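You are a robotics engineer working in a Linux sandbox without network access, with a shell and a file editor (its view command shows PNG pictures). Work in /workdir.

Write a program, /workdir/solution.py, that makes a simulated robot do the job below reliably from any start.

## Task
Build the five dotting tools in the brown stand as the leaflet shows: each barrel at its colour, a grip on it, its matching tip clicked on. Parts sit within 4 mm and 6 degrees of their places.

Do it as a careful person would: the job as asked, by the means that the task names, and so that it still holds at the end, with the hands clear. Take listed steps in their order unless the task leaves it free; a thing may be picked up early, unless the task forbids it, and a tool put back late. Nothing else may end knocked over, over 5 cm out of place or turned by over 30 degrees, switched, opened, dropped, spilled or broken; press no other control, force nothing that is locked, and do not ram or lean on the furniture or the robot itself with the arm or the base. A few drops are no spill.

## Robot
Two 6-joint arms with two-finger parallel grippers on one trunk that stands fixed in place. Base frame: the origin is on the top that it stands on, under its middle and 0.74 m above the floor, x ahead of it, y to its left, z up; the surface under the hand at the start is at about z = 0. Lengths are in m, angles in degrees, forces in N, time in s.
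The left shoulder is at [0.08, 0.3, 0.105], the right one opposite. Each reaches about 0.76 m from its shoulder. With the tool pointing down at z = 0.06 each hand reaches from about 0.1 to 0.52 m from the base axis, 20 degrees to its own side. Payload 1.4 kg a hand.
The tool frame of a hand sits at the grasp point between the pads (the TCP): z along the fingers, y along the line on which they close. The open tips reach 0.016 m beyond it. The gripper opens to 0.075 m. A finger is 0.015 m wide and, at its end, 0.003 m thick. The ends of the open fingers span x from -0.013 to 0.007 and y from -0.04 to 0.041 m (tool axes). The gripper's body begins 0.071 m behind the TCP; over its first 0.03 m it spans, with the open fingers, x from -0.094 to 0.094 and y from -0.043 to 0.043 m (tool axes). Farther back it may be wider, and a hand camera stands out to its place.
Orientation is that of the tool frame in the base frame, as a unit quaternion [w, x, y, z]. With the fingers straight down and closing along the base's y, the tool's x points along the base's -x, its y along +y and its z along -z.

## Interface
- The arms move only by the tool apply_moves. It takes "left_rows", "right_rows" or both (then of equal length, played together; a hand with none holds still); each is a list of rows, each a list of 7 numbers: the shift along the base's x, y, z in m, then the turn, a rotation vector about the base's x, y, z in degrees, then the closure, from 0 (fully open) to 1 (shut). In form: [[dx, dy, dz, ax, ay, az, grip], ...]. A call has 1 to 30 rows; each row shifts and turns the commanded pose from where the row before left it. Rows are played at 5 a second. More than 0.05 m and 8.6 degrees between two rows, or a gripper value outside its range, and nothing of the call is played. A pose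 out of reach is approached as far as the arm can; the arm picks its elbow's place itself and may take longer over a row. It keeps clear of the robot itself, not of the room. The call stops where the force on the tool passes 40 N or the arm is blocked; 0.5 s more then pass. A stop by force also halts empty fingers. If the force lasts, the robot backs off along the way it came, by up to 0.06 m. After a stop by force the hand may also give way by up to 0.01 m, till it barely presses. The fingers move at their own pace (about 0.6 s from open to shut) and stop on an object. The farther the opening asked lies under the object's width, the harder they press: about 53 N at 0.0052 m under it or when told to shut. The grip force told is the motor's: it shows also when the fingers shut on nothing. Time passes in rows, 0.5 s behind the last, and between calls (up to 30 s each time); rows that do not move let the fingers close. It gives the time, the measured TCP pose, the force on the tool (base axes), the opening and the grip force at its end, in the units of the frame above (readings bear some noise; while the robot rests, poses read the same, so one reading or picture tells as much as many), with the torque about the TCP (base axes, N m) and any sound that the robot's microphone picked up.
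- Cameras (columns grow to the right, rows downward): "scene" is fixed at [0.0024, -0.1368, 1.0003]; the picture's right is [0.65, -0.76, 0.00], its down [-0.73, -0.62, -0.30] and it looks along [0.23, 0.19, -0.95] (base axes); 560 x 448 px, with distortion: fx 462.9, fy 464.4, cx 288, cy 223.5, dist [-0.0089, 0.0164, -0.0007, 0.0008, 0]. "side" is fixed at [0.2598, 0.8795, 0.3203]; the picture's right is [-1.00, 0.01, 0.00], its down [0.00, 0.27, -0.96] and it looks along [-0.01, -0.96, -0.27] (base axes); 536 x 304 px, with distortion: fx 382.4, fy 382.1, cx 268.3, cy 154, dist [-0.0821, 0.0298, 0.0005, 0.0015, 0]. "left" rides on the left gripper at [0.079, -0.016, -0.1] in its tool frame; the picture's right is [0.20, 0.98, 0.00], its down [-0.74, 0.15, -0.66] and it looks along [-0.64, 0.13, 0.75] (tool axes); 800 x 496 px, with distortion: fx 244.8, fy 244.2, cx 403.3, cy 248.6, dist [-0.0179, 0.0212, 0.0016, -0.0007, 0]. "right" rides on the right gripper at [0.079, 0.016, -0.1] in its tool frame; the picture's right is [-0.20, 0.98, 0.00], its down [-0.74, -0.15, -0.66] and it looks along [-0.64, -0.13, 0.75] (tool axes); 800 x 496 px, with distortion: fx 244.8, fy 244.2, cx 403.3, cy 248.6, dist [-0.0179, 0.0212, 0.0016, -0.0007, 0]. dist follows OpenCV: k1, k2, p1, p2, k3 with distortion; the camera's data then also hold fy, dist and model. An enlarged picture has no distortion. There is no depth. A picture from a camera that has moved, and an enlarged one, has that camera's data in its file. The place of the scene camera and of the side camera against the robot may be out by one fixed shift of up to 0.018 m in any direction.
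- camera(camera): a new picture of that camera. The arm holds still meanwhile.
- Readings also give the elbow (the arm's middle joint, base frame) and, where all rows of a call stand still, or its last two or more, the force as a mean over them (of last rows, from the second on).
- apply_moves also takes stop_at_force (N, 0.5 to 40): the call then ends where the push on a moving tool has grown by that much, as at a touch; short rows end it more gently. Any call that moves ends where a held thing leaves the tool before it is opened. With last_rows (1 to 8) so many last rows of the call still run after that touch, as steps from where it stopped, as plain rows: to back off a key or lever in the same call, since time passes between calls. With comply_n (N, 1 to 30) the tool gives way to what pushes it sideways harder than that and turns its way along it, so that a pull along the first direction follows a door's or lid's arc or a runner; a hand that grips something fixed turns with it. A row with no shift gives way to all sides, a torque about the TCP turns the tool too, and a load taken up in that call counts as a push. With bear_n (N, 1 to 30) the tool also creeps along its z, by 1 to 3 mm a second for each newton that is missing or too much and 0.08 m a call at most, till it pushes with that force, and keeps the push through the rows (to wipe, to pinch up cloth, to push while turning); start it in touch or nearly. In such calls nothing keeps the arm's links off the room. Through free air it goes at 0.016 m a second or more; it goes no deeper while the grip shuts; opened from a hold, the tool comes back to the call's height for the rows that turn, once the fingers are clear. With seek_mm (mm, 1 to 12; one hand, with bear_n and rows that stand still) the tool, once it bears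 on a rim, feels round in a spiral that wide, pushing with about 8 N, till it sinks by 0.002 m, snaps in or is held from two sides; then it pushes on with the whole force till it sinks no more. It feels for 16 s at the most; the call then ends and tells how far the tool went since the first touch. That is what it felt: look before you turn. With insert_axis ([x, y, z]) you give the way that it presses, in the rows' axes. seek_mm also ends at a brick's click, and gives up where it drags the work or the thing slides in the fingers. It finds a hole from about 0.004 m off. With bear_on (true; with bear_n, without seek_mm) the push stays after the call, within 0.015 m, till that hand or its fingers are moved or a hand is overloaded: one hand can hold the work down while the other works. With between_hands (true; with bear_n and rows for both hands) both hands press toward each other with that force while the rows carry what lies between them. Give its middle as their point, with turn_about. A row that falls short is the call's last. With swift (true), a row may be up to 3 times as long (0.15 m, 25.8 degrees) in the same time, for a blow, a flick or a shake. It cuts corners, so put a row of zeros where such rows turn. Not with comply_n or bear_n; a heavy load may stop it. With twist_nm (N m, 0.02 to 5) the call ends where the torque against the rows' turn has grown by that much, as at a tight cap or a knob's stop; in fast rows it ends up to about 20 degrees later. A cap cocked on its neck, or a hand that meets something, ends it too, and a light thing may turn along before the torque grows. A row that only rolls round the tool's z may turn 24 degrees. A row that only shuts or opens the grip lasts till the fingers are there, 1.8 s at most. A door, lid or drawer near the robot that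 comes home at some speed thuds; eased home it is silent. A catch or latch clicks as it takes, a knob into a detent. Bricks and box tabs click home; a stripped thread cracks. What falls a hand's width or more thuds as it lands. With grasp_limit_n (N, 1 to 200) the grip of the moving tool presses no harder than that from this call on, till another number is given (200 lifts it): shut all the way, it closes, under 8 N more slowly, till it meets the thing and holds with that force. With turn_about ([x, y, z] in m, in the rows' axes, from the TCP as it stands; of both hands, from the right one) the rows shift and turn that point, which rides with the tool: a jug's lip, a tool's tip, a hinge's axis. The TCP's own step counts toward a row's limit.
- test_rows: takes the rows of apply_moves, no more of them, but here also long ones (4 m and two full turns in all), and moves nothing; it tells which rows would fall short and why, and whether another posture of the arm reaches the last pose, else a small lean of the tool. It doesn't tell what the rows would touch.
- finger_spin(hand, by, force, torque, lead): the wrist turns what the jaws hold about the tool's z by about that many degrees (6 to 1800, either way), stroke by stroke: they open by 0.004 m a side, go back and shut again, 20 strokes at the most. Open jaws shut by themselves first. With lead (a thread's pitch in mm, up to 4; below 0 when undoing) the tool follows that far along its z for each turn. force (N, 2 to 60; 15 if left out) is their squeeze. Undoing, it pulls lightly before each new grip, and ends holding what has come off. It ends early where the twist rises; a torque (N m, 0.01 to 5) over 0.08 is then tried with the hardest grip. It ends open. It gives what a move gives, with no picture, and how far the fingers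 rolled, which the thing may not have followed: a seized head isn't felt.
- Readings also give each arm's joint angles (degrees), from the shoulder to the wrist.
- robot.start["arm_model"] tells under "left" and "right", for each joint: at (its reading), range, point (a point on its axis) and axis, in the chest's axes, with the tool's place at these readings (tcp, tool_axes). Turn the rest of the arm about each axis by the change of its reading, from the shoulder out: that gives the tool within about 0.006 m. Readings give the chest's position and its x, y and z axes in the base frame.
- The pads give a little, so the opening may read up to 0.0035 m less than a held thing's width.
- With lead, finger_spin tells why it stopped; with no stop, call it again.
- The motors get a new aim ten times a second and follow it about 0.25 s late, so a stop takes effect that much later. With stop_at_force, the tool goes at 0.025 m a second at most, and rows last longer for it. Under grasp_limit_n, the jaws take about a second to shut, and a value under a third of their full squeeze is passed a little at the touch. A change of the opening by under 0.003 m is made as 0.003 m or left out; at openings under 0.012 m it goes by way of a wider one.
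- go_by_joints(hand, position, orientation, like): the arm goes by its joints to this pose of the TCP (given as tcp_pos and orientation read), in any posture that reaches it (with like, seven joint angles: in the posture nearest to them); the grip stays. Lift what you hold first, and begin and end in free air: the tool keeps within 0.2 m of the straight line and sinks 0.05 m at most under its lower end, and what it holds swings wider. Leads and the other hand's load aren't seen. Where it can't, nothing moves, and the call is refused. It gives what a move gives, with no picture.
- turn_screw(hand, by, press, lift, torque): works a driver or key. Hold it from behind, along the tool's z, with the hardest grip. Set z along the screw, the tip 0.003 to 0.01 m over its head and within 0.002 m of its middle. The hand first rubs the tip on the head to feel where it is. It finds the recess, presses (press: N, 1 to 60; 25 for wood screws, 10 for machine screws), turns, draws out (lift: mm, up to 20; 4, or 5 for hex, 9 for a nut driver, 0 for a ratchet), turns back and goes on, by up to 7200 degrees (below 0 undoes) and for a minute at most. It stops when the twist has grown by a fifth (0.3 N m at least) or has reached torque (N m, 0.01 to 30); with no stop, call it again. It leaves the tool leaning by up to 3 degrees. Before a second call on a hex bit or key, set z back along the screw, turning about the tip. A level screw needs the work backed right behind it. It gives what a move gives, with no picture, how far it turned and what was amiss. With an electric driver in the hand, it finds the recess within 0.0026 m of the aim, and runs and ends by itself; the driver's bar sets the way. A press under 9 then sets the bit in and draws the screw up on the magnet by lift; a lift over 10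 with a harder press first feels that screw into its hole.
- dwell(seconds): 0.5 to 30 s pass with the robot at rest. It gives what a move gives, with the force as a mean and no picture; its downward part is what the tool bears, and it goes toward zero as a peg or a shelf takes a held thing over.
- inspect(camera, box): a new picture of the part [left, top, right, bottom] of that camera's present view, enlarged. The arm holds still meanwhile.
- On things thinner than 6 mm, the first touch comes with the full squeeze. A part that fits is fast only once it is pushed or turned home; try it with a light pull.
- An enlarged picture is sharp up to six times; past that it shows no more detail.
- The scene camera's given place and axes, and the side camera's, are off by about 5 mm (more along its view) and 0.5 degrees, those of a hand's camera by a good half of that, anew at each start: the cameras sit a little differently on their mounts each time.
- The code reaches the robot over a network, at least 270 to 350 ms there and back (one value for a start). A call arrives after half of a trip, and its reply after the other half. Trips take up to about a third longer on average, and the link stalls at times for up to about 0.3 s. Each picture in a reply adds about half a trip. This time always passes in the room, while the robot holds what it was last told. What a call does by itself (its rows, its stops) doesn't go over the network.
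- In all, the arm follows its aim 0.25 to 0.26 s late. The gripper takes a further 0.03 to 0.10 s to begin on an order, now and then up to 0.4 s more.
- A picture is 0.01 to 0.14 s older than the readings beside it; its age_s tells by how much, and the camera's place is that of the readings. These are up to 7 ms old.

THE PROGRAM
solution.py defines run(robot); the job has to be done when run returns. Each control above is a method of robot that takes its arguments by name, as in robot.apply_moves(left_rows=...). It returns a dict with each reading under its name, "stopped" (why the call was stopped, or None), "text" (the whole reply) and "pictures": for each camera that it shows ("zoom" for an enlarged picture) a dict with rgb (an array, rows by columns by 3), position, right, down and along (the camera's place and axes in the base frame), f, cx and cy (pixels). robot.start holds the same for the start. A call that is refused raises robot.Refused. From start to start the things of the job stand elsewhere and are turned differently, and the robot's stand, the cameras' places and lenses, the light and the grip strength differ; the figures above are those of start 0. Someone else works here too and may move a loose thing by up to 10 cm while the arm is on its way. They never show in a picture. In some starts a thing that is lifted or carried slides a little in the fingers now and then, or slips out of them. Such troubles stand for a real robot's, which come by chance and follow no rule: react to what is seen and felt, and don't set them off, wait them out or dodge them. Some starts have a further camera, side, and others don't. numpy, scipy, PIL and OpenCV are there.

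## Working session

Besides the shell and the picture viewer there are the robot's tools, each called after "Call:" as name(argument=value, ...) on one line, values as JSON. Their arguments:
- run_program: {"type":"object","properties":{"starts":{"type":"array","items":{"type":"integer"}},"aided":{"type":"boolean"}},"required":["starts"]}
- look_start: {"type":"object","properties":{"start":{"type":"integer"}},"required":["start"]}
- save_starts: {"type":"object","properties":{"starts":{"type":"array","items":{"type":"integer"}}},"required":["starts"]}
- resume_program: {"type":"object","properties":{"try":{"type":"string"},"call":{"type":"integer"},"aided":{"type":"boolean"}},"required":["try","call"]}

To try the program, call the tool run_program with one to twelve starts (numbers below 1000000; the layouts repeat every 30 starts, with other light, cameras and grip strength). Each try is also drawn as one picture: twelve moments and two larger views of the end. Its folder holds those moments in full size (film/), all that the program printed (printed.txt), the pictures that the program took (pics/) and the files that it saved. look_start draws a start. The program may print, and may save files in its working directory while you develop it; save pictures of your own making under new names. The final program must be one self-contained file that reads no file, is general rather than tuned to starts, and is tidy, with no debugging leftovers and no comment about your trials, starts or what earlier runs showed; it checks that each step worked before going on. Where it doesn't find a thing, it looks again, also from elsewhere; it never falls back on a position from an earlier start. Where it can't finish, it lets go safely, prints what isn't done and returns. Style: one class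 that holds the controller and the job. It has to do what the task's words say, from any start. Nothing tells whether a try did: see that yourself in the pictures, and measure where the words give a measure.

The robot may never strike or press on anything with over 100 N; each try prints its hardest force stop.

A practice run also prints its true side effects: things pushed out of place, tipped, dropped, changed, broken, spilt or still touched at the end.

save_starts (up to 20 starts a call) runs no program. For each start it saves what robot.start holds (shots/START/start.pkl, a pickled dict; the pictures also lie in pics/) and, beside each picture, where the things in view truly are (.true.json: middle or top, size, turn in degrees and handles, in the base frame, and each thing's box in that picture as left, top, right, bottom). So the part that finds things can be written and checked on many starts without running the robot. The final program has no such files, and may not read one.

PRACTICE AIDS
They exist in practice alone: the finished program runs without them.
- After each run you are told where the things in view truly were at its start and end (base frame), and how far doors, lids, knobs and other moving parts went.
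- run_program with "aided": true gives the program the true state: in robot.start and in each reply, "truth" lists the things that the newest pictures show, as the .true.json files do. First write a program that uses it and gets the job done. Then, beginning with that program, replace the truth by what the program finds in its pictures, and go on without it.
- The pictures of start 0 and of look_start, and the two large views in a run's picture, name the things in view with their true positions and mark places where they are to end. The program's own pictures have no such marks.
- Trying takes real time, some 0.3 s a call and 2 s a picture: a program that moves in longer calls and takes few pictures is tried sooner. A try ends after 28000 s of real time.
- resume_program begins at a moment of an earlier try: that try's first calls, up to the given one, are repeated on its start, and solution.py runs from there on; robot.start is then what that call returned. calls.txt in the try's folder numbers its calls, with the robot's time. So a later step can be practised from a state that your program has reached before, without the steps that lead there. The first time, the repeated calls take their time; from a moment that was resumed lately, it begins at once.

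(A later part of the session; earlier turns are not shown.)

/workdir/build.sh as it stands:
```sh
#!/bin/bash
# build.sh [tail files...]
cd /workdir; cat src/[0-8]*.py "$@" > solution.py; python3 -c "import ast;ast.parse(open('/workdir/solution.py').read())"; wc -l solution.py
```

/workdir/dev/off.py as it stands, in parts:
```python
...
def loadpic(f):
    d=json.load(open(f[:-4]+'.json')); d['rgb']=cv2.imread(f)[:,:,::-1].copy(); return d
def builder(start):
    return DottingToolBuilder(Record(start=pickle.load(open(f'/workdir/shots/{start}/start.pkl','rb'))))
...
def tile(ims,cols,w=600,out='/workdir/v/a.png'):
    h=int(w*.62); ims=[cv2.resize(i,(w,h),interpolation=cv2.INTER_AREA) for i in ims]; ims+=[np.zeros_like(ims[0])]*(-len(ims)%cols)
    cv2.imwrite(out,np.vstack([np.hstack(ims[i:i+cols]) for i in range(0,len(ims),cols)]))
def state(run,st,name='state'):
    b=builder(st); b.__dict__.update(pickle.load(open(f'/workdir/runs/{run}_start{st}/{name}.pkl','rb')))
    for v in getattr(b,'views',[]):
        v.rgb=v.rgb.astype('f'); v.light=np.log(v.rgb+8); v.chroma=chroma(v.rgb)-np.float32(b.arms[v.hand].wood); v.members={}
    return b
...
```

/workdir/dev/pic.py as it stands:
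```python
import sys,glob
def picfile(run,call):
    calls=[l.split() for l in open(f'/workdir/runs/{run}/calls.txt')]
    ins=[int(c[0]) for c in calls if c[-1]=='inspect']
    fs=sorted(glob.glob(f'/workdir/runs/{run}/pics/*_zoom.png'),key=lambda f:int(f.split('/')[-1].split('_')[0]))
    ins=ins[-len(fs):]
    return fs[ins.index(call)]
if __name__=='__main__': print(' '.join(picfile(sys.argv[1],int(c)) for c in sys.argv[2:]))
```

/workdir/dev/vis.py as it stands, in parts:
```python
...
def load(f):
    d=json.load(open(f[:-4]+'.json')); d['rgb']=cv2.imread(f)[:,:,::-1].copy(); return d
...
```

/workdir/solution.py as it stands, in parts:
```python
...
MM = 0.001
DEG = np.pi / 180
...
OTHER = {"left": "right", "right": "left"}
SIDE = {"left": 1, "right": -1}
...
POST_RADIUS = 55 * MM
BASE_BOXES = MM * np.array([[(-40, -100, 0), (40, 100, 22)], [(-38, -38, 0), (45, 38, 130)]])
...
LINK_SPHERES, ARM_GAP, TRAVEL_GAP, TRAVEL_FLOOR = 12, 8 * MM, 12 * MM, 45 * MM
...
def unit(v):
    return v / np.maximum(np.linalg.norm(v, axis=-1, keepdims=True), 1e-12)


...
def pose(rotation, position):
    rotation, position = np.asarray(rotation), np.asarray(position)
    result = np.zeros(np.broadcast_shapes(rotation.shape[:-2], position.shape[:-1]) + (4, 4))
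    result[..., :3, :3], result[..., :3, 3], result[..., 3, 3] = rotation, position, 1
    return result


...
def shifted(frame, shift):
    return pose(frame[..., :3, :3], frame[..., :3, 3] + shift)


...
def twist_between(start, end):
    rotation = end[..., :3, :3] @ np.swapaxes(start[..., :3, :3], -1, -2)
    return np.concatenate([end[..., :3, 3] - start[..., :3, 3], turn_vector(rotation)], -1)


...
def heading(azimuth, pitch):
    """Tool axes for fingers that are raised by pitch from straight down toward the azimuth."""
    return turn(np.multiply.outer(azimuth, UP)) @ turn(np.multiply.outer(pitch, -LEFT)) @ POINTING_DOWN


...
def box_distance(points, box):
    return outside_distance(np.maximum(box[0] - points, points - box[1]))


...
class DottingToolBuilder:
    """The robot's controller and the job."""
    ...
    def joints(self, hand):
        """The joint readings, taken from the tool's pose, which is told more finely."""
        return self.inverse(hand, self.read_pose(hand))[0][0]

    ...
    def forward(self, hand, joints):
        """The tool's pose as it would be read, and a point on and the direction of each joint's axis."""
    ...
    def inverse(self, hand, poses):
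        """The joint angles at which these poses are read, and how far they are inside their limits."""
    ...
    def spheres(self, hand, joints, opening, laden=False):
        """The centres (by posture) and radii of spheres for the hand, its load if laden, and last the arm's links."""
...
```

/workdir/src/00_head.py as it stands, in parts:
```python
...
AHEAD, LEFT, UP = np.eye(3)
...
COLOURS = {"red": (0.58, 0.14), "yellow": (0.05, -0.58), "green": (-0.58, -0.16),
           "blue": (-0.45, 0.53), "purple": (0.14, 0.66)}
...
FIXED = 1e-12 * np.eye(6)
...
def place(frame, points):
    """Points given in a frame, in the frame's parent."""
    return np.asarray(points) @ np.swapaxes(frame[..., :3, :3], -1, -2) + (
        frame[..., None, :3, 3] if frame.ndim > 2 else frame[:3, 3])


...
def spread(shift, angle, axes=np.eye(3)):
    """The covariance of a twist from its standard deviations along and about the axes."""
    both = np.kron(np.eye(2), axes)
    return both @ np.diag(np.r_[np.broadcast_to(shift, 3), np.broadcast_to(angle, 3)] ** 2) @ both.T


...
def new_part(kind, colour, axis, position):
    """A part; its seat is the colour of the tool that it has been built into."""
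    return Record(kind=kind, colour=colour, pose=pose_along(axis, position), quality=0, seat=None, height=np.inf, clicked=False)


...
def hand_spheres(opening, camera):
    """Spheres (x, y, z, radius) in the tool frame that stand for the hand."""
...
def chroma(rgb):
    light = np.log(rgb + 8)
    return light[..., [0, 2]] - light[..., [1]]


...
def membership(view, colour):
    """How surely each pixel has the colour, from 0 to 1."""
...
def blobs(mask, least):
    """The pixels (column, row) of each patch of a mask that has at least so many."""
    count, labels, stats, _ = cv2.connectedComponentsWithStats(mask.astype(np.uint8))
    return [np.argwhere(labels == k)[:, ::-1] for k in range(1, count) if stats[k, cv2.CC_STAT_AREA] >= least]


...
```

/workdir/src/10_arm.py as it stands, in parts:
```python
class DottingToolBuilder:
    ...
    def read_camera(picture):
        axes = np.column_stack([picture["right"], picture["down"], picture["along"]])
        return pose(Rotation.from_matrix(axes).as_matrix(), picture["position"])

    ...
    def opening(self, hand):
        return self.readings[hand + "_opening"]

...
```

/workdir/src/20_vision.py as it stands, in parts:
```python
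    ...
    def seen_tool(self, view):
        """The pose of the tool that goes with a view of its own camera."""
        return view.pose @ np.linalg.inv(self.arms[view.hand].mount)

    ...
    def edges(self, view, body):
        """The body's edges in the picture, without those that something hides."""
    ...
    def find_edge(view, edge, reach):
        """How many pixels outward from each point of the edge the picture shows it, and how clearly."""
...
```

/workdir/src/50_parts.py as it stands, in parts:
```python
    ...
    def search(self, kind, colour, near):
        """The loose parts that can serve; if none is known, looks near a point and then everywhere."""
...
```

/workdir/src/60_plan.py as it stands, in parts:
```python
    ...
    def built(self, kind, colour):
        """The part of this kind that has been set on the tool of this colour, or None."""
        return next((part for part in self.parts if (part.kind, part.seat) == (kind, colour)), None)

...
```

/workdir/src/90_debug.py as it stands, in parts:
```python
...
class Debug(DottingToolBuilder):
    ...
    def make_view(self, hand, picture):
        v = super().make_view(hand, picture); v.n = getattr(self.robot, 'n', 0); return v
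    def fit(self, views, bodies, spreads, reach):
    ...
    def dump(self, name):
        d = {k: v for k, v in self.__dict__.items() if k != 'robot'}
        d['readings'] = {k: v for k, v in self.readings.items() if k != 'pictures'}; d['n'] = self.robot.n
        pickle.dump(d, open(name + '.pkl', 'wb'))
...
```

```bash
cd /workdir; python3 - <<'E'
import json
log=[json.loads(l) for l in open('runs/019_start5/log.jsonl')]
print(log[535].keys()); 
for k in (535,698,699,727):
    r=log[k]['r']; print(k+1,log[k]['call'],{a:r[a] for a in r if 'joint ang' in a or 'tcp' in a or 'orient' in a or 'elbow' in a})
E
sed -n 775,795p runs/019_start5/notes.txt | cut -c1-200;  sed -n 838,846p runs/019_start5/notes.txt | cut -c1-200; grep -l test_rows dev/*.py
```

```text
  #688 t=1200.8 r n=8 d=[ 35.7 121.   13.3] w=[-22.   22.5  41.5] g=0.73  p [250.6   2.9 197.1] dr [-22.1  19.5  42.4] F [-0.9, -2.6, -1.4] o 0.0202 0.1  
  #689 t=1202.2 l n=1 d=[0. 0. 0.] w=[0. 0. 0.] g=0.00  p [330.2 333.7 235.3] dr [0.4 0.  0.1] F [-1.0, 0.0, -1.0] o 0.0749 0.1  
  #690 t=1208.8 l n=17 d=[-121.6 -255.3  -51. ] w=[-19.3 -21.  -26.2] g=0.00  p [208.6  80.4 184.9] dr [-12.4 -29.  -17.4] F [-0.9, 0.2, 1.0] o 0.0749 0.1  
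    fit128 pics [691, 692] ['barrel', 'stand'] support [[0.97, 0.94], [0.95, 0.92]] [-1.64  0.15 -0.  ] [ 0.11  0.11 -0.43] | [ 0.46  0.48 -0.95] [ 0.07  0.63 -0.  ] | [ 1.03  0.32 -0.91] [-0.04  0.32
  >> off [-0.31  0.18 -0.07] tilt [ 0.31 -0.11] seat [266.73   6.14  18.13] [0.36 0.03] sup [[0.97, 0.94], [0.95, 0.92]] sd [0.27 0.33 0.28]
ADVANCE grip purple call 692
TAKE right white grip [ 231.43 -161.3    24.03] [ 0. -0.  1.] cost 0.01 grasp pitch 30 direct
  #693 t=1213.0 r n=1 d=[0. 0. 0.] w=[0. 0. 0.] g=0.65  p [250.6   2.7 196.6] dr [-0.4  0.1 -0.2] F [-0.2, -1.0, -0.5] o 0.0262 0.1  
  #694 t=1215.3 r n=7 d=[ -23.1 -155.5  -93.8] w=[ -0.7   1.2 -19.8] g=0.65  p [ 225.6 -154.2  103.1] dr [ -1.2   1.4 -19.5] F [0.3, 0.6, 0.7] o 0.0262 0.0  
  detect pic 695 whg:0.65 whg:0.96 whg:0.64 yet:1.00 put:0.99
  #696 t=1217.9 r n=1 d=[0. 0. 0.] w=[0. 0. 0.] g=0.00  p [ 226.4 -153.8  102.9] dr [ 0.3 -0.  -0. ] F [-0.2, 0.6, -0.5] o 0.0749 0.1  
  #697 t=1221.5 r n=14 d=[-46.3  26.7 -10.2] w=[-54.7  12.8  69.1] g=0.00  p [ 184.2 -131.    94.1] dr [-50.3   8.5  58.9] F [-0.3, -0.6, -0.2] o 0.0749 0.0  {'right hand out of reach, approached as f
  detect pic 698 whg:0.65 whg:0.96 whg:0.64 yet:1.00 put:0.99
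  REPLAN
ADVANCE grip purple call 698
TAKE right white grip [321.03 -43.11  24.04] [0. 0. 1.] cost 0.48 grasp pitch 20 direct
  #699 t=1225.2 r n=1 d=[0. 0. 0.] w=[0. 0. 0.] g=0.65  p [ 184.5 -130.8   94.6] dr [-0.3 -0.1  0.4] F [0.5, -0.3, -0.2] o 0.0262 0.0  
  #700 t=1226.6 r n=17 d=[132.3 101.2   8.6] w=[ 53.1  -2.9 -85.8] g=0.65  p [ 185.  -130.5   95.1] dr [ 0.2 -0.2 -0.5] F [-0.3, -0.4, 0.0] o 0.0262 0.1  {'right hand out of reach, approached as far a
SETBACK 700 the right arm did not get there: None
ADVANCE grip purple call 700
TAKE right white grip [321.03 -43.11  24.04] [0. 0. 1.] cost 0.48 grasp pitch 20 direct
  #722 t=1284.1 r n=18 d=[241.5 -35.   24.3] w=[ 13.5  12.2 -89.8] g=0.00  p [355.3 -47.7 124.9] dr [  5.7   2.9 -91.5] F [3.6, 0.6, 0.9] o 0.0749 0.2  
  detect pic 723 whg:0.65 whg:1.00 whg:0.64 yet:0.89 put:0.99
  #724 t=1289.7 l n=12 d=[  -8.6 -320.5  -93.8] w=[-32.5  51.1  40. ] g=0.00  p [321.8  13.9 145. ] dr [-32.3  44.2  47.5] F [0.0, -0.4, 0.3] o 0.0749 0.1  
  detect pic 725 whg:0.65 whg:0.95 whg:0.64 yet:0.89 put:0.99
  #726 t=1296.5 l n=16 d=[-159.6   60.4    0.7] w=[  5.6  -2.5 -13.6] g=0.00  p [162.5  75.3 144.5] dr [  3.8  -1.2 -14.2] F [-1.8, 1.0, -1.2] o 0.0749 0.0  
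  detect pic 727 whg:0.65 whg:0.95 whg:0.64 yet:0.89 put:0.99
  #728 t=1302.1 r n=17 d=[-111.6 -439.1  -36.3] w=[ -5.    2.1 -32.7] g=0.00  p [ 324.7 -422.4   91.5] dr [ -6.9   2.5 -24.8] F [0.0, -0.1, -0.5] o 0.0749 0.0 stopped in row 15 (right hand): the arm w
SETBACK 728 the right arm did not get there: stopped in row 15 (right hand): the arm was blocked; the commanded pose is now the measured one
ADVANCE tip blue call 728
dev/e4.pyTraceback (most recent call last):
  File "<stdin>", line 2, in <module>
FileNotFoundError: [Errno 2] No such file or directory: 'runs/019_start5/log.jsonl'
```

```bash
cd /workdir; ls runs/019_start5 | grep -v "^fit\|^st" ; sed -n 534,538p runs/019_start5/calls.txt | cut -c1-300; cat runs/019_start5/pics/587_zoom.json; cat dev/e4.py | head -40
```

```text
calls.txt
film
film.png
notes.txt
pics
printed.txt
solution.py
534 847.1 s apply_moves
535 847.5 s inspect
536 849.1 s apply_moves
537 850.4 s apply_moves
538 851.6 s apply_moves
{"position": [0.106, -0.2024, 0.0777], "right": [-0.3391, 0.9266, 0.1622], "down": [0.1201, -0.1284, 0.9844], "along": [0.9331, 0.3533, -0.0677], "f": 1392.7, "cx": 452.6, "cy": 582.5, "age_s": 0.043}def run(robot):
    b=B(robot); out=open('notes.txt','w')
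    import builtins,functools
    global print
    print=functools.partial(builtins.print,file=out)
    sc=np.array(robot.start['pictures']['scene']['position'])
    P=np.array([0.42,0.0,0.26]); v=P-sc; v/=np.linalg.norm(v)
    z=np.array([.7,-.7,0]); z-=v*(z@v); z/=np.linalg.norm(z)
    b.go('left',[0.36,0.15,0.22],tool(-30,50))
    b.setgrip('left',0.8)
    for x in (v,np.cross(v,z)):
        R=np.array([x,np.cross(z,x),z]).T
        b.go('left',P,R,it=2)
        b.zoomat('scene',P-0.04*z-0.02*x,0.085); b.zoomat('scene',P-0.12*z-0.03*x,0.2)
    b.go('left',[0.36,0.15,0.22],tool(-30,50))
    b.go('left',[0.36,0.3,0.15],tool(0,10))
    for (p,az,pit) in (([0.16,-0.245,0.02],28,0),([0.2,-0.3,0.02],0,0),([0.17,-0.3,0.02],0,-25),([0.17,-0.3,0.02],90,-25),([0.27,-0.02,0.135],0,75),([0.3,0.28,0.13],40,70)):
        p0,R0=b.pose('right'); R=tool(az,pit)
        r=robot.test_rows(right_rows=[[*(np.array(p)-p0).tolist(),*np.degrees(logm(R@R0.T)).tolist(),0]])
        print(p,az,pit,{k:v for k,v in r.items()})
    out.close()
```

```bash
cd /workdir; cp solution.py /tmp/sol_r4.py; cat > dev/s2.py <<'E'
def run(robot):
    b = DottingToolBuilder(robot); rng = np.random.default_rng(1); out = []
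    for a in b.arms.values(): a.errors[:] = 0
    def rows(hand, qs):
        tools = b.forward(hand, qs)[0]; t = twist_between(tools[:-1], tools[1:])
        return [[*x[:3].tolist(), *(x[3:] / DEG).tolist(), 0.0] for x in t]
    def sample(hand, lo, hi, n=4000):
        p = rng.uniform(lo, hi, (n, 3)) * (1, SIDE[hand], 1)
        T = pose(heading(rng.uniform(-np.pi, np.pi, n), rng.uniform(-30, 85, n) * DEG), p)
        q, m = b.inverse(hand, T); return T[m > 3 * DEG], q[m > 3 * DEG]
    def own(hand, q):
        arm = b.arms[hand]; c, r = b.spheres(hand, q, 0.075); o = c[:, :-LINK_SPHERES]; base = arm.points[0] * (1, 1, 0)
        lim = [box_distance(o - base, box) for box in BASE_BOXES] + [np.linalg.norm(o - c[:, [k]], axis=-1) - 42 * MM for k in range(-5, 0)]
        lim += [np.hypot(o[..., 0], o[..., 1]) - POST_RADIUS]
        return (np.min(lim, 0) - r[:-LINK_SPHERES]).min(1), (c[..., 2] - r).min(1)
    n = 0
    for hand in ('right', 'left'):
        q0 = b.joints(hand)
        T, q = sample(hand, (0.08, -0.05, 0.0), (0.33, 0.5, 0.22), 30000); d, z = own(hand, q)
        keep = np.flatnonzero((d > -0.025) & (d < 0.03) & (z > -0.01))[:700 if hand == 'right' else 250]
        for k in keep:
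            off = unit(np.r_[rng.uniform(0, 1), rng.uniform(-.3, .3), rng.uniform(0, 1.5)]) * 0.09
            qh, m = b.inverse(hand, shifted(T[k], off))
            if m[0] < 2 * DEG: continue
            qs = np.vstack([np.linspace(q0, qh[0], 11), np.linspace(qh[0], q[k], 21)[1:]])
            try: r = robot.test_rows(**{hand + '_rows': rows(hand, qs)})
            except robot.Refused as e: r = {'text': 'refused ' + str(e)}
            out.append(dict(kind='body', hand=hand, qs=qs, text=r['text']))
    Ts, qs_ = {}, {}
    for hand in SIDE:
        T, q = sample(hand, (0.12, -0.15, 0.03), (0.42, 0.25, 0.22), 9000); d, z = own(hand, q); ok = (d > 0.03) & (z > 0.01); Ts[hand], qs_[hand] = T[ok], q[ok]
    n = 0
    while n < 700:
        hand = ('left', 'right')[n % 2]; oth = OTHER[hand]
        i, j = rng.integers(len(qs_[hand])), rng.integers(len(qs_[oth])); q, qo = qs_[hand][i], qs_[oth][j]
        c, r = b.spheres(hand, q, .075); co, ro = b.spheres(oth, qo, .075)
        gap = (cdist(c[0], co[0]) - r[:, None] - ro).min()
        if not -0.02 < gap < 0.02: continue
        off = unit(np.r_[rng.uniform(-.3, .3), SIDE[hand], rng.uniform(0, 1)]) * 0.1
        qh, m = b.inverse(hand, shifted(Ts[hand][i], off))
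        if m[0] < 2 * DEG: continue
        qs = np.vstack([np.linspace(b.joints(hand), qh[0], 11), np.linspace(qh[0], q, 21)[1:]])
        qos = np.vstack([np.linspace(b.joints(oth), qo, 11), np.tile(qo, (20, 1))])
        try: r = robot.test_rows(**{hand + '_rows': rows(hand, qs), oth + '_rows': rows(oth, qos)})
        except robot.Refused as e: r = {'text': 'refused ' + str(e)}
        out.append(dict(kind='arms', hand=hand, qs=qs, qos=qos, text=r['text'])); n += 1
    pickle.dump(out, open('self.pkl', 'wb'))
    print(len(out))
E
./build.sh src/90_debug.py dev/s2.py
```

```text
1851 solution.py
```

Call:
run_program(starts=[5], aided=true)

```text
start 5: the program ran to its end; ended at 540 s after 1399 calls; force stops 0; side effects: none; picture: runs/020_start5/film.png
truly, at the start (base frame, m): red tool barrel middle [0.269, 0.323, 0.024], turned 90.0 degrees; white ribbed grip middle [0.323, -0.042, 0.024], turned -150.0 degrees; yellow tool barrel middle [0.269, 0.407, 0.024], turned 90.0 degrees; white ribbed grip middle [0.298, -0.163, 0.024], turned -90.0 degrees; green tool barrel middle [0.269, 0.239, 0.024], turned 90.0 degrees; white ribbed grip middle [0.353, -0.186, 0.024], turned 10.0 degrees; blue tool barrel middle [0.269, 0.365, 0.024], turned 90.0 degrees; white ribbed grip middle [0.298, -0.247, 0.024], turned -90.0 degrees; purple tool barrel middle [0.269, 0.281, 0.024], turned 90.0 degrees; white ribbed grip middle [0.34, -0.303, 0.024], turned -88.0 degrees; red ball tip middle [0.17, -0.231, 0.014], turned 173.0 degrees; yellow ball tip middle [0.14, -0.105, 0.009], turned -36.0 degrees; green ball tip middle [0.252, -0.299, 0.014], turned -4.0 degrees; blue ball tip middle [0.233, -0.163, 0.029], turned -90.0 degrees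; purple ball tip middle [0.233, -0.205, 0.029], turned -90.0 degrees; tool work board middle [0.298, 0.059, 0.012], turned -90.0 degrees
truly, at the end (base frame, m): red tool barrel middle [0.269, 0.323, 0.024], turned 90.0 degrees; white ribbed grip middle [0.323, -0.042, 0.024], turned -150.0 degrees; yellow tool barrel middle [0.269, 0.407, 0.024], turned 90.0 degrees; white ribbed grip middle [0.298, -0.163, 0.024], turned -90.0 degrees; green tool barrel middle [0.269, 0.239, 0.024], turned 90.0 degrees; white ribbed grip middle [0.353, -0.186, 0.024], turned 10.0 degrees; blue tool barrel middle [0.269, 0.365, 0.024], turned 90.0 degrees; white ribbed grip middle [0.298, -0.247, 0.024], turned -90.0 degrees; purple tool barrel middle [0.269, 0.281, 0.024], turned 90.0 degrees; white ribbed grip middle [0.34, -0.303, 0.024], turned -88.0 degrees; red ball tip middle [0.17, -0.231, 0.014], turned 173.0 degrees; yellow ball tip middle [0.14, -0.105, 0.009], turned -36.0 degrees; green ball tip middle [0.252, -0.299, 0.014], turned -4.0 degrees; blue ball tip middle [0.233, -0.163, 0.029], turned -90.0 degrees; purple ball tip middle [0.233, -0.205, 0.029], turned -90.0 degrees; tool work board middle [0.298, 0.059, 0.012], turned -90.0 degrees
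1399
```

```bash
cd /workdir; python3 - <<'E'
import pickle,re,collections
o=pickle.load(open('runs/020_start5/self.pkl','rb'))
print(len(o))
for k in (0,1,2,3,900,901): print(o[k]['kind'],o[k]['text'][:700].replace('\n',' | '),'\n')
c=collections.Counter()
for x in o:
    c[(x['kind'],tuple(sorted(set(re.findall(r'would meet [a-z\' ]+|joint[a-z ]+limit|refused',x['text'])))))]+=1
print(c)
E
```

```text
1399
body every row is in reach 

body right hand would fall short: row 24, 25, 26, 27, 28, 29, 30 (row 24: the arm would meet the robot's body; short by 0.005 m and 0.0 degrees; no clear posture reaches the last pose from here; it does with the tool turned by [-23.0, 19.0, 0.0] degrees about the base axes) 

body right hand would fall short: row 30 (row 30: the arm would meet the robot's body; short by 0.004 m and 0.0 degrees; no clear posture reaches the last pose from here; it does with the tool turned by [-2.0, 14.0, 5.0] degrees about the base axes) 

body every row is in reach 

arms every row is in reach 

arms left hand would fall short: row 12, 13, 14, 15, 16, 17, 18, 19, 20, 21, 22, 23, 24, 25, 26, 27, 28, 29, 30 (row 12: the arm would meet the other arm; short by 0.006 m and 0.0 degrees; another posture of the arm reaches the last pose) 

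Counter({('body', ()): 450, ('arms', ()): 380, ('arms', ('would meet the other arm',)): 317, ('body', ("would meet the robot's body",)): 249, ('arms', ("would meet the robot's body",)): 2, ('arms', ('would meet the other arm', "would meet the robot's body")): 1})
```

```bash
cd /workdir; cat > dev/s3.py <<'E'
exec(open('/workdir/dev/off.py').read())
import re
b=builder(5)
for a in b.arms.values(): a.errors[:]=0
o=pickle.load(open('runs/020_start5/self.pkl','rb'))
def first(x):
    m=re.search(r'(\w+) hand would fall short: row ([\d, ]+)\(row (\d+): the arm would meet (the \w+)',x['text'])
    return (m[1],int(m[3]),m[4]) if m else None
NH=len(hand_spheres(.075,b.arms['right'].mount[:3,3]))
groups={'fingers':np.arange(0,NH-20),'slider':np.arange(NH-20,NH-16),'body':np.arange(NH-16,NH-7),'neck':np.arange(NH-7,NH-4),'stalk':np.arange(NH-4,NH-1),'cam':np.array([NH-1]),'wrist':NH+np.arange(2),'fore':NH+2+np.arange(5),'upper':NH+7+np.arange(5)}
def feats(hand,q):
    arm=b.arms[hand]; c,r=b.spheres(hand,q,.075); base=arm.points[0]*(1,1,0); F={}
    for g,idx in list(groups.items())[:7]:
        oo=c[:,idx]; rr=r[idx]
        F[g,'plate']=(box_distance(oo-base,BASE_BOXES[0])-rr).min(1)
        F[g,'column']=(box_distance(oo-base,BASE_BOXES[1])-rr).min(1)
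        F[g,'post']=(np.hypot(oo[...,0],oo[...,1])-POST_RADIUS-rr).min(1)
        if g!='wrist': F[g,'upper']=np.min([(np.linalg.norm(oo-c[:,[k]],axis=-1)-42*MM-rr).min(1) for k in range(-5,0)],0)
    return F,c
if __name__=='__main__':
    S={}; P=[]
    for x in o:
        f=first(x)
        if x['kind']=='body' and f and f[1]>11:
            F,c=feats(x['hand'],x['qs'][[f[1]-1,f[1]]]); k=min(F,key=lambda k:F[k][1])
            S.setdefault(k,[]).append(F[k].mean()*1000); P.append((k,x['hand'],c[1]))
    for k,v in sorted(S.items()): print('blocked',k,len(v),np.percentile(v,[0,10,50,90,100]).round(0))
    S={}
    for x in o:
        f=first(x)
        if x['kind']=='body' and not f:
            F,c=feats(x['hand'],x['qs'][-1:]); k=min(F,key=lambda k:F[k][0]); S.setdefault(k,[]).append(F[k][0]*1000)
    for k,v in sorted(S.items()): print('free',k,len(v),np.percentile(v,[0,10,50,90,100]).round(0))
    S={};S2={}
    for x in o:
        f=first(x)
        if x['kind']=='arms' and (not f or f[1]>11 and f[2]=='the other'):
            q=x['qs'][[f[1]-1,f[1]] if f else [-1]]
            c,r=b.spheres(x['hand'],q,.075); co,ro=b.spheres(OTHER[x['hand']],x['qos'][-1],.075)
            D=np.mean([cdist(cc,co[0])-r[:,None]-ro for cc in c],0); i,j=np.unravel_index(D.argmin(),D.shape)
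            k=tuple(sorted(g for n in (i,j) for g,idx in groups.items() if n in idx))
            (S if f else S2).setdefault(k,[]).append(D.min()*1000)
    for k in sorted(set(S)|set(S2)): print(k,'blocked',len(S.get(k,[])),np.percentile(S.get(k,[np.nan]),[0,50,90,100]).round(0),'free',len(S2.get(k,[])),np.percentile(S2.get(k,[np.nan]),[0,10,50]).round(0))
E
python3 dev/s3.py
```

```text
blocked ('body', 'column') 2 [-3. -2.  0.  3.  4.]
blocked ('body', 'upper') 1 [12. 12. 12. 12. 12.]
blocked ('cam', 'column') 16 [-9. -7.  0.  7. 11.]
blocked ('cam', 'plate') 9 [ 5.  7. 25. 33. 33.]
blocked ('cam', 'upper') 105 [-10.  -6.   2.  10.  26.]
blocked ('fingers', 'column') 9 [-5. -4.  7. 20. 20.]
blocked ('fingers', 'plate') 13 [-5.  3. 14. 23. 27.]
blocked ('fingers', 'post') 5 [-22. -21. -17.  -7.  -5.]
blocked ('fingers', 'upper') 51 [-2.  1.  4. 14. 30.]
blocked ('neck', 'column') 1 [12. 12. 12. 12. 12.]
blocked ('neck', 'upper') 1 [-6. -6. -6. -6. -6.]
blocked ('slider', 'post') 2 [-15. -12.  -1.  10.  12.]
blocked ('slider', 'upper') 1 [6. 6. 6. 6. 6.]
blocked ('stalk', 'upper') 3 [10. 11. 13. 20. 22.]
blocked ('wrist', 'post') 7 [-52. -48. -24.  -3.  -2.]
free ('body', 'post') 5 [-13.  -9.  12.  22.  23.]
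free ('body', 'upper') 3 [ 7.  8. 11. 20. 22.]
free ('cam', 'column') 23 [ 2.  9. 17. 27. 29.]
free ('cam', 'plate') 13 [ 2.  4. 21. 27. 29.]
free ('cam', 'post') 48 [-21. -15.   9.  25.  29.]
free ('cam', 'upper') 99 [-5.  4. 17. 25. 30.]
free ('fingers', 'column') 12 [-4.  7. 17. 29. 30.]
free ('fingers', 'plate') 20 [-2. 11. 20. 30. 30.]
free ('fingers', 'post') 73 [-24. -19.  -1.  24.  30.]
free ('fingers', 'upper') 45 [ 5. 10. 18. 28. 30.]
free ('neck', 'column') 1 [29. 29. 29. 29. 29.]
free ('neck', 'post') 21 [-23. -13.  10.  23.  29.]
free ('neck', 'upper') 5 [12. 13. 21. 28. 29.]
free ('slider', 'column') 2 [ 4.  6. 15. 24. 26.]
free ('slider', 'post') 45 [-21. -14.   5.  23.  29.]
free ('slider', 'upper') 3 [ 7.  8. 10. 23. 26.]
free ('stalk', 'post') 1 [-15. -15. -15. -15. -15.]
free ('stalk', 'upper') 1 [22. 22. 22. 22. 22.]
free ('wrist', 'column') 1 [27. 27. 27. 27. 27.]
free ('wrist', 'post') 29 [-39. -24.  -0.  18.  28.]
('body', 'body') blocked 1 [-26. -26. -26. -26.] free 1 [-20. -20. -20.]
('body', 'cam') blocked 4 [-23. -20.  -2.   6.] free 15 [-19. -19. -11.]
('body', 'fingers') blocked 19 [-23. -10.   8.  14.] free 57 [-20. -18.  -5.]
('body', 'fore') blocked 2 [-18.  -8.  -0.   2.] free 3 [ 3.  5. 13.]
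('body', 'neck') blocked 0 [nan nan nan nan] free 2 [ 7.  8. 12.]
('body', 'slider') blocked 1 [24. 24. 24. 24.] free 5 [-17. -13.  -5.]
('body', 'stalk') blocked 1 [-12. -12. -12. -12.] free 2 [-13. -11.  -5.]
('body', 'wrist') blocked 4 [-7. 12. 16. 16.] free 2 [16. 16. 17.]
('cam', 'cam') blocked 1 [-5. -5. -5. -5.] free 2 [ 5.  6. 10.]
('cam', 'fingers') blocked 5 [-18.   5.  15.  17.] free 41 [-17. -13.   5.]
('cam', 'neck') blocked 2 [-21. -12.  -4.  -2.] free 5 [-20. -17.  -9.]
('cam', 'slider') blocked 3 [-13.   6.  13.  15.] free 7 [-6.  1.  7.]
('cam', 'stalk') blocked 2 [-12.   2.  12.  15.] free 1 [12. 12. 12.]
('cam', 'wrist') blocked 14 [-12.   5.  19.  21.] free 13 [-8.  4. 15.]
('fingers', 'fingers') blocked 24 [-19.  -3.   5.  10.] free 100 [-19. -16.  -0.]
('fingers', 'fore') blocked 3 [ 9. 11. 30. 34.] free 1 [17. 17. 17.]
('fingers', 'neck') blocked 9 [-31.  -5.   5.   5.] free 9 [-19. -17.  -9.]
('fingers', 'slider') blocked 6 [-7. -1. 16. 18.] free 38 [-11.  -7.   5.]
('fingers', 'stalk') blocked 6 [-14.  -7.   0.   2.] free 11 [-9. -8. -3.]
('fingers', 'wrist') blocked 42 [-4. 12. 18. 22.] free 9 [ 4.  7. 13.]
('fore', 'fore') blocked 0 [nan nan nan nan] free 1 [-17. -17. -17.]
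('fore', 'slider') blocked 7 [-10.  -5.  25.  43.] free 6 [-3. -1.  9.]
('fore', 'wrist') blocked 15 [-0. 11. 33. 38.] free 13 [-16. -10.  11.]
('neck', 'slider') blocked 7 [-8. -3. 17. 19.] free 12 [-6. -1.  6.]
('neck', 'wrist') blocked 11 [ 0.  9. 15. 17.] free 5 [-4.  1. 11.]
('slider', 'slider') blocked 1 [4. 4. 4. 4.] free 2 [8. 8. 9.]
('slider', 'stalk') blocked 0 [nan nan nan nan] free 1 [-6. -6. -6.]
('slider', 'wrist') blocked 22 [-13.  12.  18.  21.] free 12 [-6.  3. 12.]
('stalk', 'wrist') blocked 0 [nan nan nan nan] free 1 [6. 6. 6.]
('upper', 'wrist') blocked 2 [13. 17. 20. 21.] free 0 [nan nan nan]
('wrist', 'wrist') blocked 20 [ 3. 22. 27. 36.] free 3 [14. 15. 18.]
```

```bash
cd /workdir; cat > dev/s4.py <<'E'
src=open('/workdir/dev/s3.py').read().split("if __name__")[0]; exec(src)
from scipy.optimize import minimize
def frames(hand,q):
    T,P,A=b.forward(hand,q); F=[]
    for k in (1,2,3):
        x=P[:,k+1]-P[:,k]; y=A[:,k]; x=unit(x-y*(x*y).sum(1,keepdims=True)); F.append(pose(np.stack([x,y,np.cross(x,y)],-1),P[:,k]))
    F.append(pose(np.stack([A[:,5],A[:,4],np.cross(A[:,5],A[:,4])],-1),P[:,4]))
    M=np.diag([1,SIDE[hand],1,1.]); F.append(T@M)
    return np.stack(F,1)
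if __name__=='__main__':
    for h in SIDE:
        T,P,A=b.forward(h,b.joints(h)); print(h); print(P[0]*1000); print(A[0]); print(T[0,:3,3])
    import collections; c=collections.Counter()
    for x in o:
        m=re.search(r'row ([\d, ]+)\(',x['text'])
        if m:
            r=[int(v) for v in m[1].split(',')]; c[r[-1]==30 and len(r)==31-r[0]]+=1
    print(c)
    try: import torch; print('torch')
    except Exception as e: print(e)
    try: import jax; print('jax')
    except Exception as e: print(e)
E
python3 dev/s4.py
```

```text
left
[[ 59.9  300.    64.2 ]
 [ 79.9  299.9  105.1 ]
 [189.57 299.42 345.27]
 [441.78 298.25 349.3 ]
 [481.68 298.05 275.61]
 [442.49 298.14 240.1 ]]
[[ 0.    0.   -1.  ]
 [ 0.    1.    0.  ]
 [ 0.    1.   -0.  ]
 [ 0.    1.   -0.  ]
 [ 1.   -0.    0.01]
 [-0.01  0.    1.  ]]
[0.4  0.3  0.11]
right
[[  59.9  -300.     64.2 ]
 [  79.9  -299.91  105.1 ]
 [ 191.19 -299.54  344.55]
 [ 442.11 -298.71  370.73]
 [ 482.17 -298.62  297.07]
 [ 442.99 -298.59  261.43]]
[[ 0.    0.    1.  ]
 [-0.    1.    0.  ]
 [-0.    1.    0.  ]
 [-0.    1.   -0.  ]
 [-1.   -0.   -0.01]
 [ 0.01  0.   -1.  ]]
[ 0.4  -0.3   0.13]
Counter({True: 471, False: 98})
No module named 'torch'
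No module named 'jax'
```

```bash
cd /workdir; cat > dev/s5.py <<'E'
src=open('/workdir/dev/s3.py').read().split("if __name__")[0]; exec(src)
from scipy.optimize import least_squares
def pre(hand,q):
    T,P,A=b.forward(hand,q); l=hand_spheres(.075,b.arms[hand].mount[:3,3])
    span=np.diff(P,axis=1); nor=np.cross(A[:,[3]*5],span)
    return dict(H=place(T,l[:,:3])[0],P=P[0],span=span[0],nor=nor[0],base=b.arms[hand].points[0]*(1,1,0))
HR=hand_spheres(.075,np.zeros(3))[:,3]
B,Bl,Aa,Ab,Al=[],[],[],[],[]
for x in o:
    f=first(x)
    if f and f[1]<=11: continue
    idx=[(f[1],1),(f[1]-1,0)] if f else [(30,0)]
    for k,l in idx:
        if x['kind']=='body': B.append(pre(x['hand'],x['qs'][k])); Bl.append(l)
        elif not f or f[2]=='the other': Aa.append(pre(x['hand'],x['qs'][k])); Ab.append(pre(OTHER[x['hand']],x['qos'][-1])); Al.append(l)
st=lambda L:{k:np.array([d[k] for d in L]) for k in L[0]}
B,Aa,Ab=map(st,(B,Aa,Ab)); Bl,Al=np.array(Bl),np.array(Al)
HH=(np.linalg.norm(Aa['H'][:,:,None]-Ab['H'][:,None],axis=-1)-HR[:,None]-HR).min((1,2))
J=np.array([4,3,2,2,2,2,2,1,1,1,1,1])
L0=np.array([(0.3,0,.042),(0.3,0,.042)]+[(s,0,.042) for s in (1,.75,.5,.25,0,.8,.6,.4,.2,0)])
x0=np.r_[L0.ravel(), BASE_BOXES.ravel(), POST_RADIUS, 0.0]
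sc=np.r_[np.tile([.3,.15,.015],12),np.full(12,.02),.02,.02]
def links(D,L): return D['P'][:,J]+L[:,:1]*D['span'][:,J]+L[:,1:2]*D['nor'][:,J]
def dist(x):
    L=x[:36].reshape(12,3); box=x[36:48].reshape(2,2,3); r=L[:,2]
    c=links(B,L); own=np.concatenate([B['H'],c[:,:2]],1); rr=np.r_[HR,r[:2]]
    d=[(box_distance(own-B['base'][:,None],bx)-rr).min(1) for bx in box]
    d.append((np.hypot(own[...,0],own[...,1])-rr).min(1)-x[48])
    d.append((np.linalg.norm(B['H'][:,:,None]-c[:,None,6:],axis=-1)-HR[:,None]-r[6:]).min((1,2)))
    ca,cb=links(Aa,L),links(Ab,L)
    e=[HH-x[49]]+[(np.linalg.norm(H[:,:,None]-c[:,None],axis=-1)-HR[:,None]-r).min((1,2)) for H,c in ((Aa['H'],cb),(Ab['H'],ca))]
    e.append((np.linalg.norm(ca[:,:,None]-cb[:,None],axis=-1)-r[:,None]-r).min((1,2)))
    return np.array(d),np.array(e)
lab=np.r_[Bl,Al]
def res(x):
    d,e=dist(x); d=np.r_[d.min(0),e.min(0)]
    return np.r_[np.where(lab,3*np.maximum(d+.001,0),np.maximum(-d,0))/.004,(x-x0)/sc]
def rep(x):
    for d,l,n in zip(dist(x),(Bl,Al),('body','arms')):
        w=d.argmin(0); d=d.min(0)*1000
        for k in range(4): print(n,k,'blocked',((w==k)&(l==1)).sum(),np.percentile(np.r_[d[(w==k)&(l==1)],-99],[50,90,98,100]).round(0),'free',np.percentile(np.r_[d[(w==k)&(l==0)],99],[0,2,10,25]).round(0))
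rep(x0)
s=least_squares(res,x0,x_scale=sc,diff_step=None,max_nfev=30,loss='soft_l1',f_scale=3)
rep(s.x); print(np.c_[J,s.x[:36].reshape(12,3)*[1,1,1000]].round(2)); print(s.x[36:48].reshape(4,3)*1000, s.x[48:]*1000)
E
time python3 dev/s5.py
```

```text
body 0 blocked 24 [14. 27. 31. 31.] free [-5. -1.  6. 10.]
body 1 blocked 28 [ 1. 11. 19. 19.] free [-9. -6. -3.  4.]
body 2 blocked 12 [-18.  -7.   8.  12.] free [-36. -24. -18. -11.]
body 3 blocked 162 [ 2. 12. 22. 29.] free [-9. -5.  0.  4.]
arms 0 blocked 106 [-4. 18. 31. 36.] free [-33. -21. -17. -10.]
arms 1 blocked 46 [18. 27. 39. 42.] free [-11. -10.  -2.   5.]
arms 2 blocked 58 [11. 26. 28. 37.] free [-18. -14.  -6.   8.]
arms 3 blocked 24 [17. 48. 55. 56.] free [-16. -16.  -7.  10.]
body 0 blocked 54 [-4. -0.  3.  5.] free [-9. -8. -5. -3.]
body 1 blocked 6 [-5. -1. -1. -1.] free [-3. -3. -2. -1.]
body 2 blocked 11 [-11.  11.  14.  15.] free [-47. -22.  -0.   7.]
body 3 blocked 155 [-4. -0.  1.  4.] free [-9. -6. -4. -1.]
arms 0 blocked 6 [-4.  9. 21. 24.] free [-15.  -2.   1.   6.]
arms 1 blocked 64 [-3.  3.  5.  8.] free [-18. -14.  -7.  -2.]
arms 2 blocked 78 [-5.  0.  6.  8.] free [-18. -16.  -9.  -4.]
arms 3 blocked 86 [-4.  0.  4. 10.] free [-17. -15.  -9.  -3.]
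[[ 4.   -0.25 -0.18 44.97]
 [ 3.    0.19  0.04 45.53]
 [ 2.    0.98 -0.   50.2 ]
 [ 2.    0.82 -0.06 45.26]
 [ 2.    0.09 -0.2  87.48]
 [ 2.    0.49 -0.09 41.51]
 [ 2.    0.01 -0.03 45.76]
 [ 1.    0.96  0.05 44.91]
 [ 1.    0.6  -0.   41.86]
 [ 1.    0.35 -0.04 40.75]
 [ 1.    0.14 -0.01 46.42]
 [ 1.   -0.03 -0.01 47.47]]
[[ -37.97 -104.91    0.  ]
 [  39.63  112.53   55.38]
 [ -37.97  -23.31   -0.  ]
 [  49.04   43.69  123.6 ]] [ 33.32 -18.31]
real	1m3.864s
user	1m5.842s
sys	0m0.300s
```

```bash
cd /workdir; sed -e 's/^J=np.array.*/J=np.array([4,3,3,2,2,2,2,2,2,2,1,1,1,1,1])/' \
 -e 's/^L0=np.array.*/L0=np.array([(0.5,0,.042),(0.8,0,.045),(0.2,0,.045),(1,0,.05),(.82,-.06,.045),(.65,-.08,.042),(.48,-.1,.042),(.3,-.13,.045),(.12,-.15,.048),(0,0,.046)]+[(s,0,.045) for s in (.8,.6,.4,.2,0)])/' \
 -e 's/np.tile(\[.3,.15,.015\],12)/np.tile([.12,.06,.004],15)/' -e 's/x\[:36\].reshape(12,3)/x[:45].reshape(15,3)/g' -e 's/x\[36:48\]/x[45:57]/g' -e 's/x\[48\]/x[57]/; s/x\[48:\]/x[57:]/; s/x\[49\]/x[58]/' -e 's/c\[:,None,6:\]/c[:,None,9:]/; s/r\[6:\]/r[9:]/; s/c\[:,:2\]/c[:,:3]/; s/r\[:2\]/r[:3]/; s/^rep(x0)//' dev/s5.py > dev/s6.py; time python3 dev/s6.py
```

```text
body 0 blocked 54 [-4.  0.  3.  5.] free [-9. -7. -5. -3.]
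body 1 blocked 13 [-6.  0.  1.  1.] free [-13.  -8.  -4.  -2.]
body 2 blocked 11 [-8. 10. 13. 14.] free [-48. -20.  -0.   8.]
body 3 blocked 148 [-4. -0.  1.  4.] free [-9. -6. -4. -1.]
arms 0 blocked 5 [-4. 12. 22. 24.] free [-15.  -2.   1.   6.]
arms 1 blocked 63 [-2.  2.  5.  9.] free [-17. -13.  -7.  -2.]
arms 2 blocked 80 [-5. -0.  3.  4.] free [-16. -11.  -7.  -3.]
arms 3 blocked 86 [-4. -0.  3.  5.] free [-13. -11.  -6.  -3.]
[[ 4.    0.45  0.06 32.09]
 [ 3.    1.11 -0.23 41.32]
 [ 3.    0.19  0.02 44.79]
 [ 2.    0.88 -0.04 48.21]
 [ 2.    0.98  0.   49.65]
 [ 2.    0.58 -0.08 36.37]
 [ 2.    0.49 -0.11 39.39]
 [ 2.    0.35 -0.08 42.28]
 [ 2.    0.1  -0.2  86.98]
 [ 2.    0.    0.   46.  ]
 [ 1.    0.8  -0.   45.  ]
 [ 1.    0.6  -0.02 44.46]
 [ 1.    0.4  -0.04 44.4 ]
 [ 1.    0.15 -0.01 46.56]
 [ 1.   -0.03 -0.01 47.23]]
[[ -37.95 -105.36   -0.  ]
 [  39.45  112.53   55.44]
 [ -38.    -22.7    -0.  ]
 [  48.25   43.82  133.18]] [ 34.19 -18.26]
real	1m35.100s
user	1m37.319s
sys	0m0.296s
```

```bash
cd /workdir; cat > /tmp/a.py <<'E'
exec(open('/workdir/dev/off.py').read())
for run,st in (('019',5),('019',3),('019',4)):
    name=glob.glob(f'/workdir/runs/{run}_start{st}/st2??.pkl')[0].split('/')[-1][:-4]
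    b=state(run,st,name); print(st,'wood',[a.wood for a in b.arms.values()])
    fs=sorted(glob.glob(f'/workdir/runs/{run}_start{st}/pics/*_zoom.png'),key=lambda f:int(f.split('/')[-1].split('_')[0]))[:260]
    S={}
    for f in fs:
        d=json.load(open(f[:-4]+'.json'))
        if d['f']<600: continue
        cam=b.read_camera(d); h=min(b.arms,key=lambda h:abs(abs(b.inverse(h,cam@np.linalg.inv(b.arms[h].read_mount))[1][0]+1)<1e-9)+abs(cam[1,3]-0.05-0.3*SIDE[h]))
        rgb=cv2.GaussianBlur(cv2.imread(f)[:,:,::-1].astype('f'),(0,0),.8)
        v=Record(chroma=chroma(rgb)-np.float32(b.arms[h].wood),members={})
        for c in COLOURS:
            for px in blobs(cv2.erode(np.uint8(membership(v,c)>.5),np.ones((5,5)))>0,1500):
                S.setdefault((h,c),[]).append(np.median(v.chroma[px[:,1],px[:,0]],0))
    for k,v in sorted(S.items(),key=lambda kv:kv[0][::-1]):
        v=np.array(v); print(k,len(v),'model',COLOURS[k[1]],'p3',np.percentile(v,3,0),'med',np.median(v,0),'p97',np.percentile(v,97,0))
E
python3 /tmp/a.py
```

```text
5 wood [array([ 0.08, -0.26], dtype=float32), array([ 0.14, -0.29], dtype=float32)]
('left', 'blue') 53 model (-0.45, 0.53) p3 [-0.51  0.47] med [-0.43  0.5 ] p97 [-0.37  0.57]
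('right', 'blue') 52 model (-0.45, 0.53) p3 [-0.61  0.24] med [-0.37  0.49] p97 [-0.35  0.54]
('left', 'green') 70 model (-0.58, -0.16) p3 [-0.63 -0.28] med [-0.53 -0.26] p97 [-0.47 -0.21]
('right', 'green') 56 model (-0.58, -0.16) p3 [-0.6  -0.29] med [-0.52 -0.25] p97 [-0.49 -0.14]
('left', 'purple') 42 model (0.14, 0.66) p3 [0.18 0.61] med [0.19 0.65] p97 [0.22 0.73]
('right', 'purple') 22 model (0.14, 0.66) p3 [0.12 0.47] med [0.22 0.64] p97 [0.26 0.68]
('left', 'red') 52 model (0.58, 0.14) p3 [0.61 0.04] med [0.65 0.07] p97 [0.69 0.11]
('right', 'red') 91 model (0.58, 0.14) p3 [ 0.47 -0.02] med [0.66 0.04] p97 [0.76 0.19]
('left', 'yellow') 62 model (0.05, -0.58) p3 [ 0.06 -0.91] med [ 0.1  -0.72] p97 [ 0.14 -0.59]
('right', 'yellow') 70 model (0.05, -0.58) p3 [ 0.06 -0.95] med [ 0.12 -0.71] p97 [ 0.13 -0.59]
3 wood [array([ 0.16, -0.24], dtype=float32), array([ 0.11, -0.22], dtype=float32)]
('left', 'blue') 52 model (-0.45, 0.53) p3 [-0.53  0.45] med [-0.42  0.48] p97 [-0.37  0.57]
('right', 'blue') 43 model (-0.45, 0.53) p3 [-0.62  0.25] med [-0.43  0.53] p97 [-0.38  0.56]
('left', 'green') 71 model (-0.58, -0.16) p3 [-0.66 -0.26] med [-0.56 -0.23] p97 [-0.48 -0.16]
('right', 'green') 58 model (-0.58, -0.16) p3 [-0.64 -0.29] med [-0.57 -0.23] p97 [-0.51 -0.16]
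('left', 'purple') 44 model (0.14, 0.66) p3 [0.15 0.55] med [0.18 0.6 ] p97 [0.2  0.72]
('right', 'purple') 28 model (0.14, 0.66) p3 [0.13 0.56] med [0.19 0.61] p97 [0.24 0.75]
('left', 'red') 43 model (0.58, 0.14) p3 [0.6  0.01] med [0.63 0.08] p97 [0.7  0.17]
('right', 'red') 64 model (0.58, 0.14) p3 [0.56 0.01] med [0.62 0.09] p97 [0.76 0.17]
('left', 'yellow') 72 model (0.05, -0.58) p3 [ 0.03 -0.9 ] med [ 0.09 -0.7 ] p97 [ 0.14 -0.57]
('right', 'yellow') 68 model (0.05, -0.58) p3 [ 0.06 -0.95] med [ 0.09 -0.68] p97 [ 0.13 -0.57]
4 wood [array([ 0.14, -0.27], dtype=float32), array([ 0.13, -0.26], dtype=float32)]
('left', 'blue') 60 model (-0.45, 0.53) p3 [-0.56  0.46] med [-0.48  0.54] p97 [-0.39  0.6 ]
('right', 'blue') 61 model (-0.45, 0.53) p3 [-0.62  0.25] med [-0.41  0.5 ] p97 [-0.37  0.56]
('left', 'green') 82 model (-0.58, -0.16) p3 [-0.67 -0.25] med [-0.56 -0.2 ] p97 [-0.49 -0.16]
('right', 'green') 66 model (-0.58, -0.16) p3 [-0.63 -0.28] med [-0.56 -0.21] p97 [-0.52 -0.13]
('left', 'purple') 37 model (0.14, 0.66) p3 [0.14 0.58] med [0.17 0.63] p97 [0.23 0.8 ]
('right', 'purple') 41 model (0.14, 0.66) p3 [0.15 0.51] med [0.18 0.6 ] p97 [0.46 0.71]
('left', 'red') 80 model (0.58, 0.14) p3 [0.58 0.02] med [0.62 0.09] p97 [0.7  0.12]
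('right', 'red') 66 model (0.58, 0.14) p3 [0.55 0.  ] med [0.63 0.07] p97 [0.76 0.16]
('left', 'yellow') 90 model (0.05, -0.58) p3 [ 0.05 -0.88] med [ 0.1  -0.65] p97 [ 0.14 -0.54]
('right', 'yellow') 73 model (0.05, -0.58) p3 [ 0.06 -0.99] med [ 0.09 -0.7 ] p97 [ 0.11 -0.55]
```

```bash
cd /workdir; cat >> dev/off.py <<'E'
sys.path.insert(0,'/workdir/dev')
from pic import picfile
def viewof(b,run,st,call,hand):
    v=b.make_view(hand,loadpic(picfile(f'{run}_start{st}',call))); v.hands=[(b.seen_tool(v),b.opening(hand))]; return v
E
cat > /tmp/a.py <<'E'
exec(open('/workdir/dev/off.py').read())
def prof(b,v,p):
    v.spread=FIXED; s=b.fit([v],[p],[spread(4*MM,1*DEG)],8*MM); print('support',s,'focal',v.focal)
    e=b.edges(v,p)[0]; print('scale px/mm',e.scale*MM, len(e.pixels))
    miss,tr=b.find_edge(v,e,max(2.5,.3*MM*e.scale)); print('miss',miss[::4].round(1)); print('trust',tr[::4].round(2))
    k=np.argsort(tr)[len(tr)//8]; off=np.arange(-14,9,2)[:,None]; px=(e.pixels[k]+off*e.normals[k])[None]
    print(np.c_[off,sample(v.rgb,px)[0].round(),sample(v.chroma,px)[0],sample(membership(v,p.colour),px)[0]])
b=state('019',5,'st197'); v=viewof(b,'019',5,203,'left'); b.parts=[p for p in b.parts if p.seat]; prof(b,v,b.built('barrel','red'))
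b=state('019',5,'st543'); v=viewof(b,'019',5,535,'right'); v.hands=[]; b.parts=[]; prof(b,v,new_part('tip','blue',UP,np.array([.231,-.163,.009])))
E
python3 /tmp/a.py
```

```text
support [[0.78]] focal 671.9
scale px/mm 4.2507345023733505 129
miss [-2.3  2.3  1.9 -1.8  2.4 -1.1  0.5 -0.3 -0.9 -0.2 -0.9 -0.9 -1.7 -0.3 -0.3 -0.3 -0.4 -0.3 -0.4 -0.4 -0.5 -0.5 -0.6 -1.6 -0.9 -0.6 -0.5 -0.5 -0.4 -0.5 -0.4 -0.4 -0.3]
trust [1.   0.81 0.21 0.   1.   1.   1.   1.   1.   1.   1.   1.   1.   1.   1.   1.   1.   1.   1.   1.   1.   1.   1.   1.   1.   1.   1.   1.   1.   1.   1.   1.   1.  ]
[[-14.   105.    49.    39.     0.6    0.06   1.  ]
 [-12.   106.    50.    40.     0.6    0.07   1.  ]
 [-10.   107.    51.    41.     0.59   0.08   1.  ]
 [ -8.   107.    51.    41.     0.59   0.07   1.  ]
 [ -6.   112.    59.    49.     0.51   0.09   1.  ]
 [ -4.   159.   109.   101.     0.28   0.19   0.57]
 [ -2.   183.   136.   128.     0.21   0.21   0.21]
 [  0.   172.   137.   128.     0.14   0.2    0.  ]
 [  2.   150.   138.   123.     0.01   0.15   0.  ]
 [  4.   146.   137.   116.    -0.02   0.1    0.  ]
 [  6.   148.   138.   116.    -0.01   0.09   0.  ]
 [  8.   149.   138.   115.    -0.01   0.09   0.  ]]
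support [[0.68]] focal 1392.7
scale px/mm 10.442526000879935 88
miss [-2.2  0.3  1.  -2.4 -2.3 -0.1 -2.7  0.8 -0.2  0.7 -2.4 -2.2  0.  -2.4 -2.3  0.1 -0.3 -0.5 -0.7 -0.6 -0.3 -0.5]
trust [0.   1.   1.   0.   0.   1.   0.28 1.   1.   1.   0.   0.26 1.   0.   0.   0.88 1.   1.   1.   0.98 1.   1.  ]
[[-14.    63.    63.    62.    -0.14   0.27   0.  ]
 [-12.    68.    66.    63.    -0.12   0.24   0.  ]
 [-10.    74.    70.    64.    -0.1    0.21   0.  ]
 [ -8.    82.    75.    66.    -0.06   0.17   0.  ]
 [ -6.    96.    85.    72.    -0.03   0.13   0.  ]
 [ -4.   111.    96.    77.    -0.01   0.09   0.  ]
 [ -2.   135.   116.    90.     0.     0.05   0.  ]
 [  0.   162.   139.   105.     0.01   0.02   0.  ]
 [  2.   178.   152.   113.     0.01   0.01   0.  ]
 [  4.   179.   152.   112.     0.02  -0.     0.  ]
 [  6.   182.   156.   115.     0.01  -0.     0.  ]
 [  8.   184.   156.   115.     0.02  -0.     0.  ]]
```

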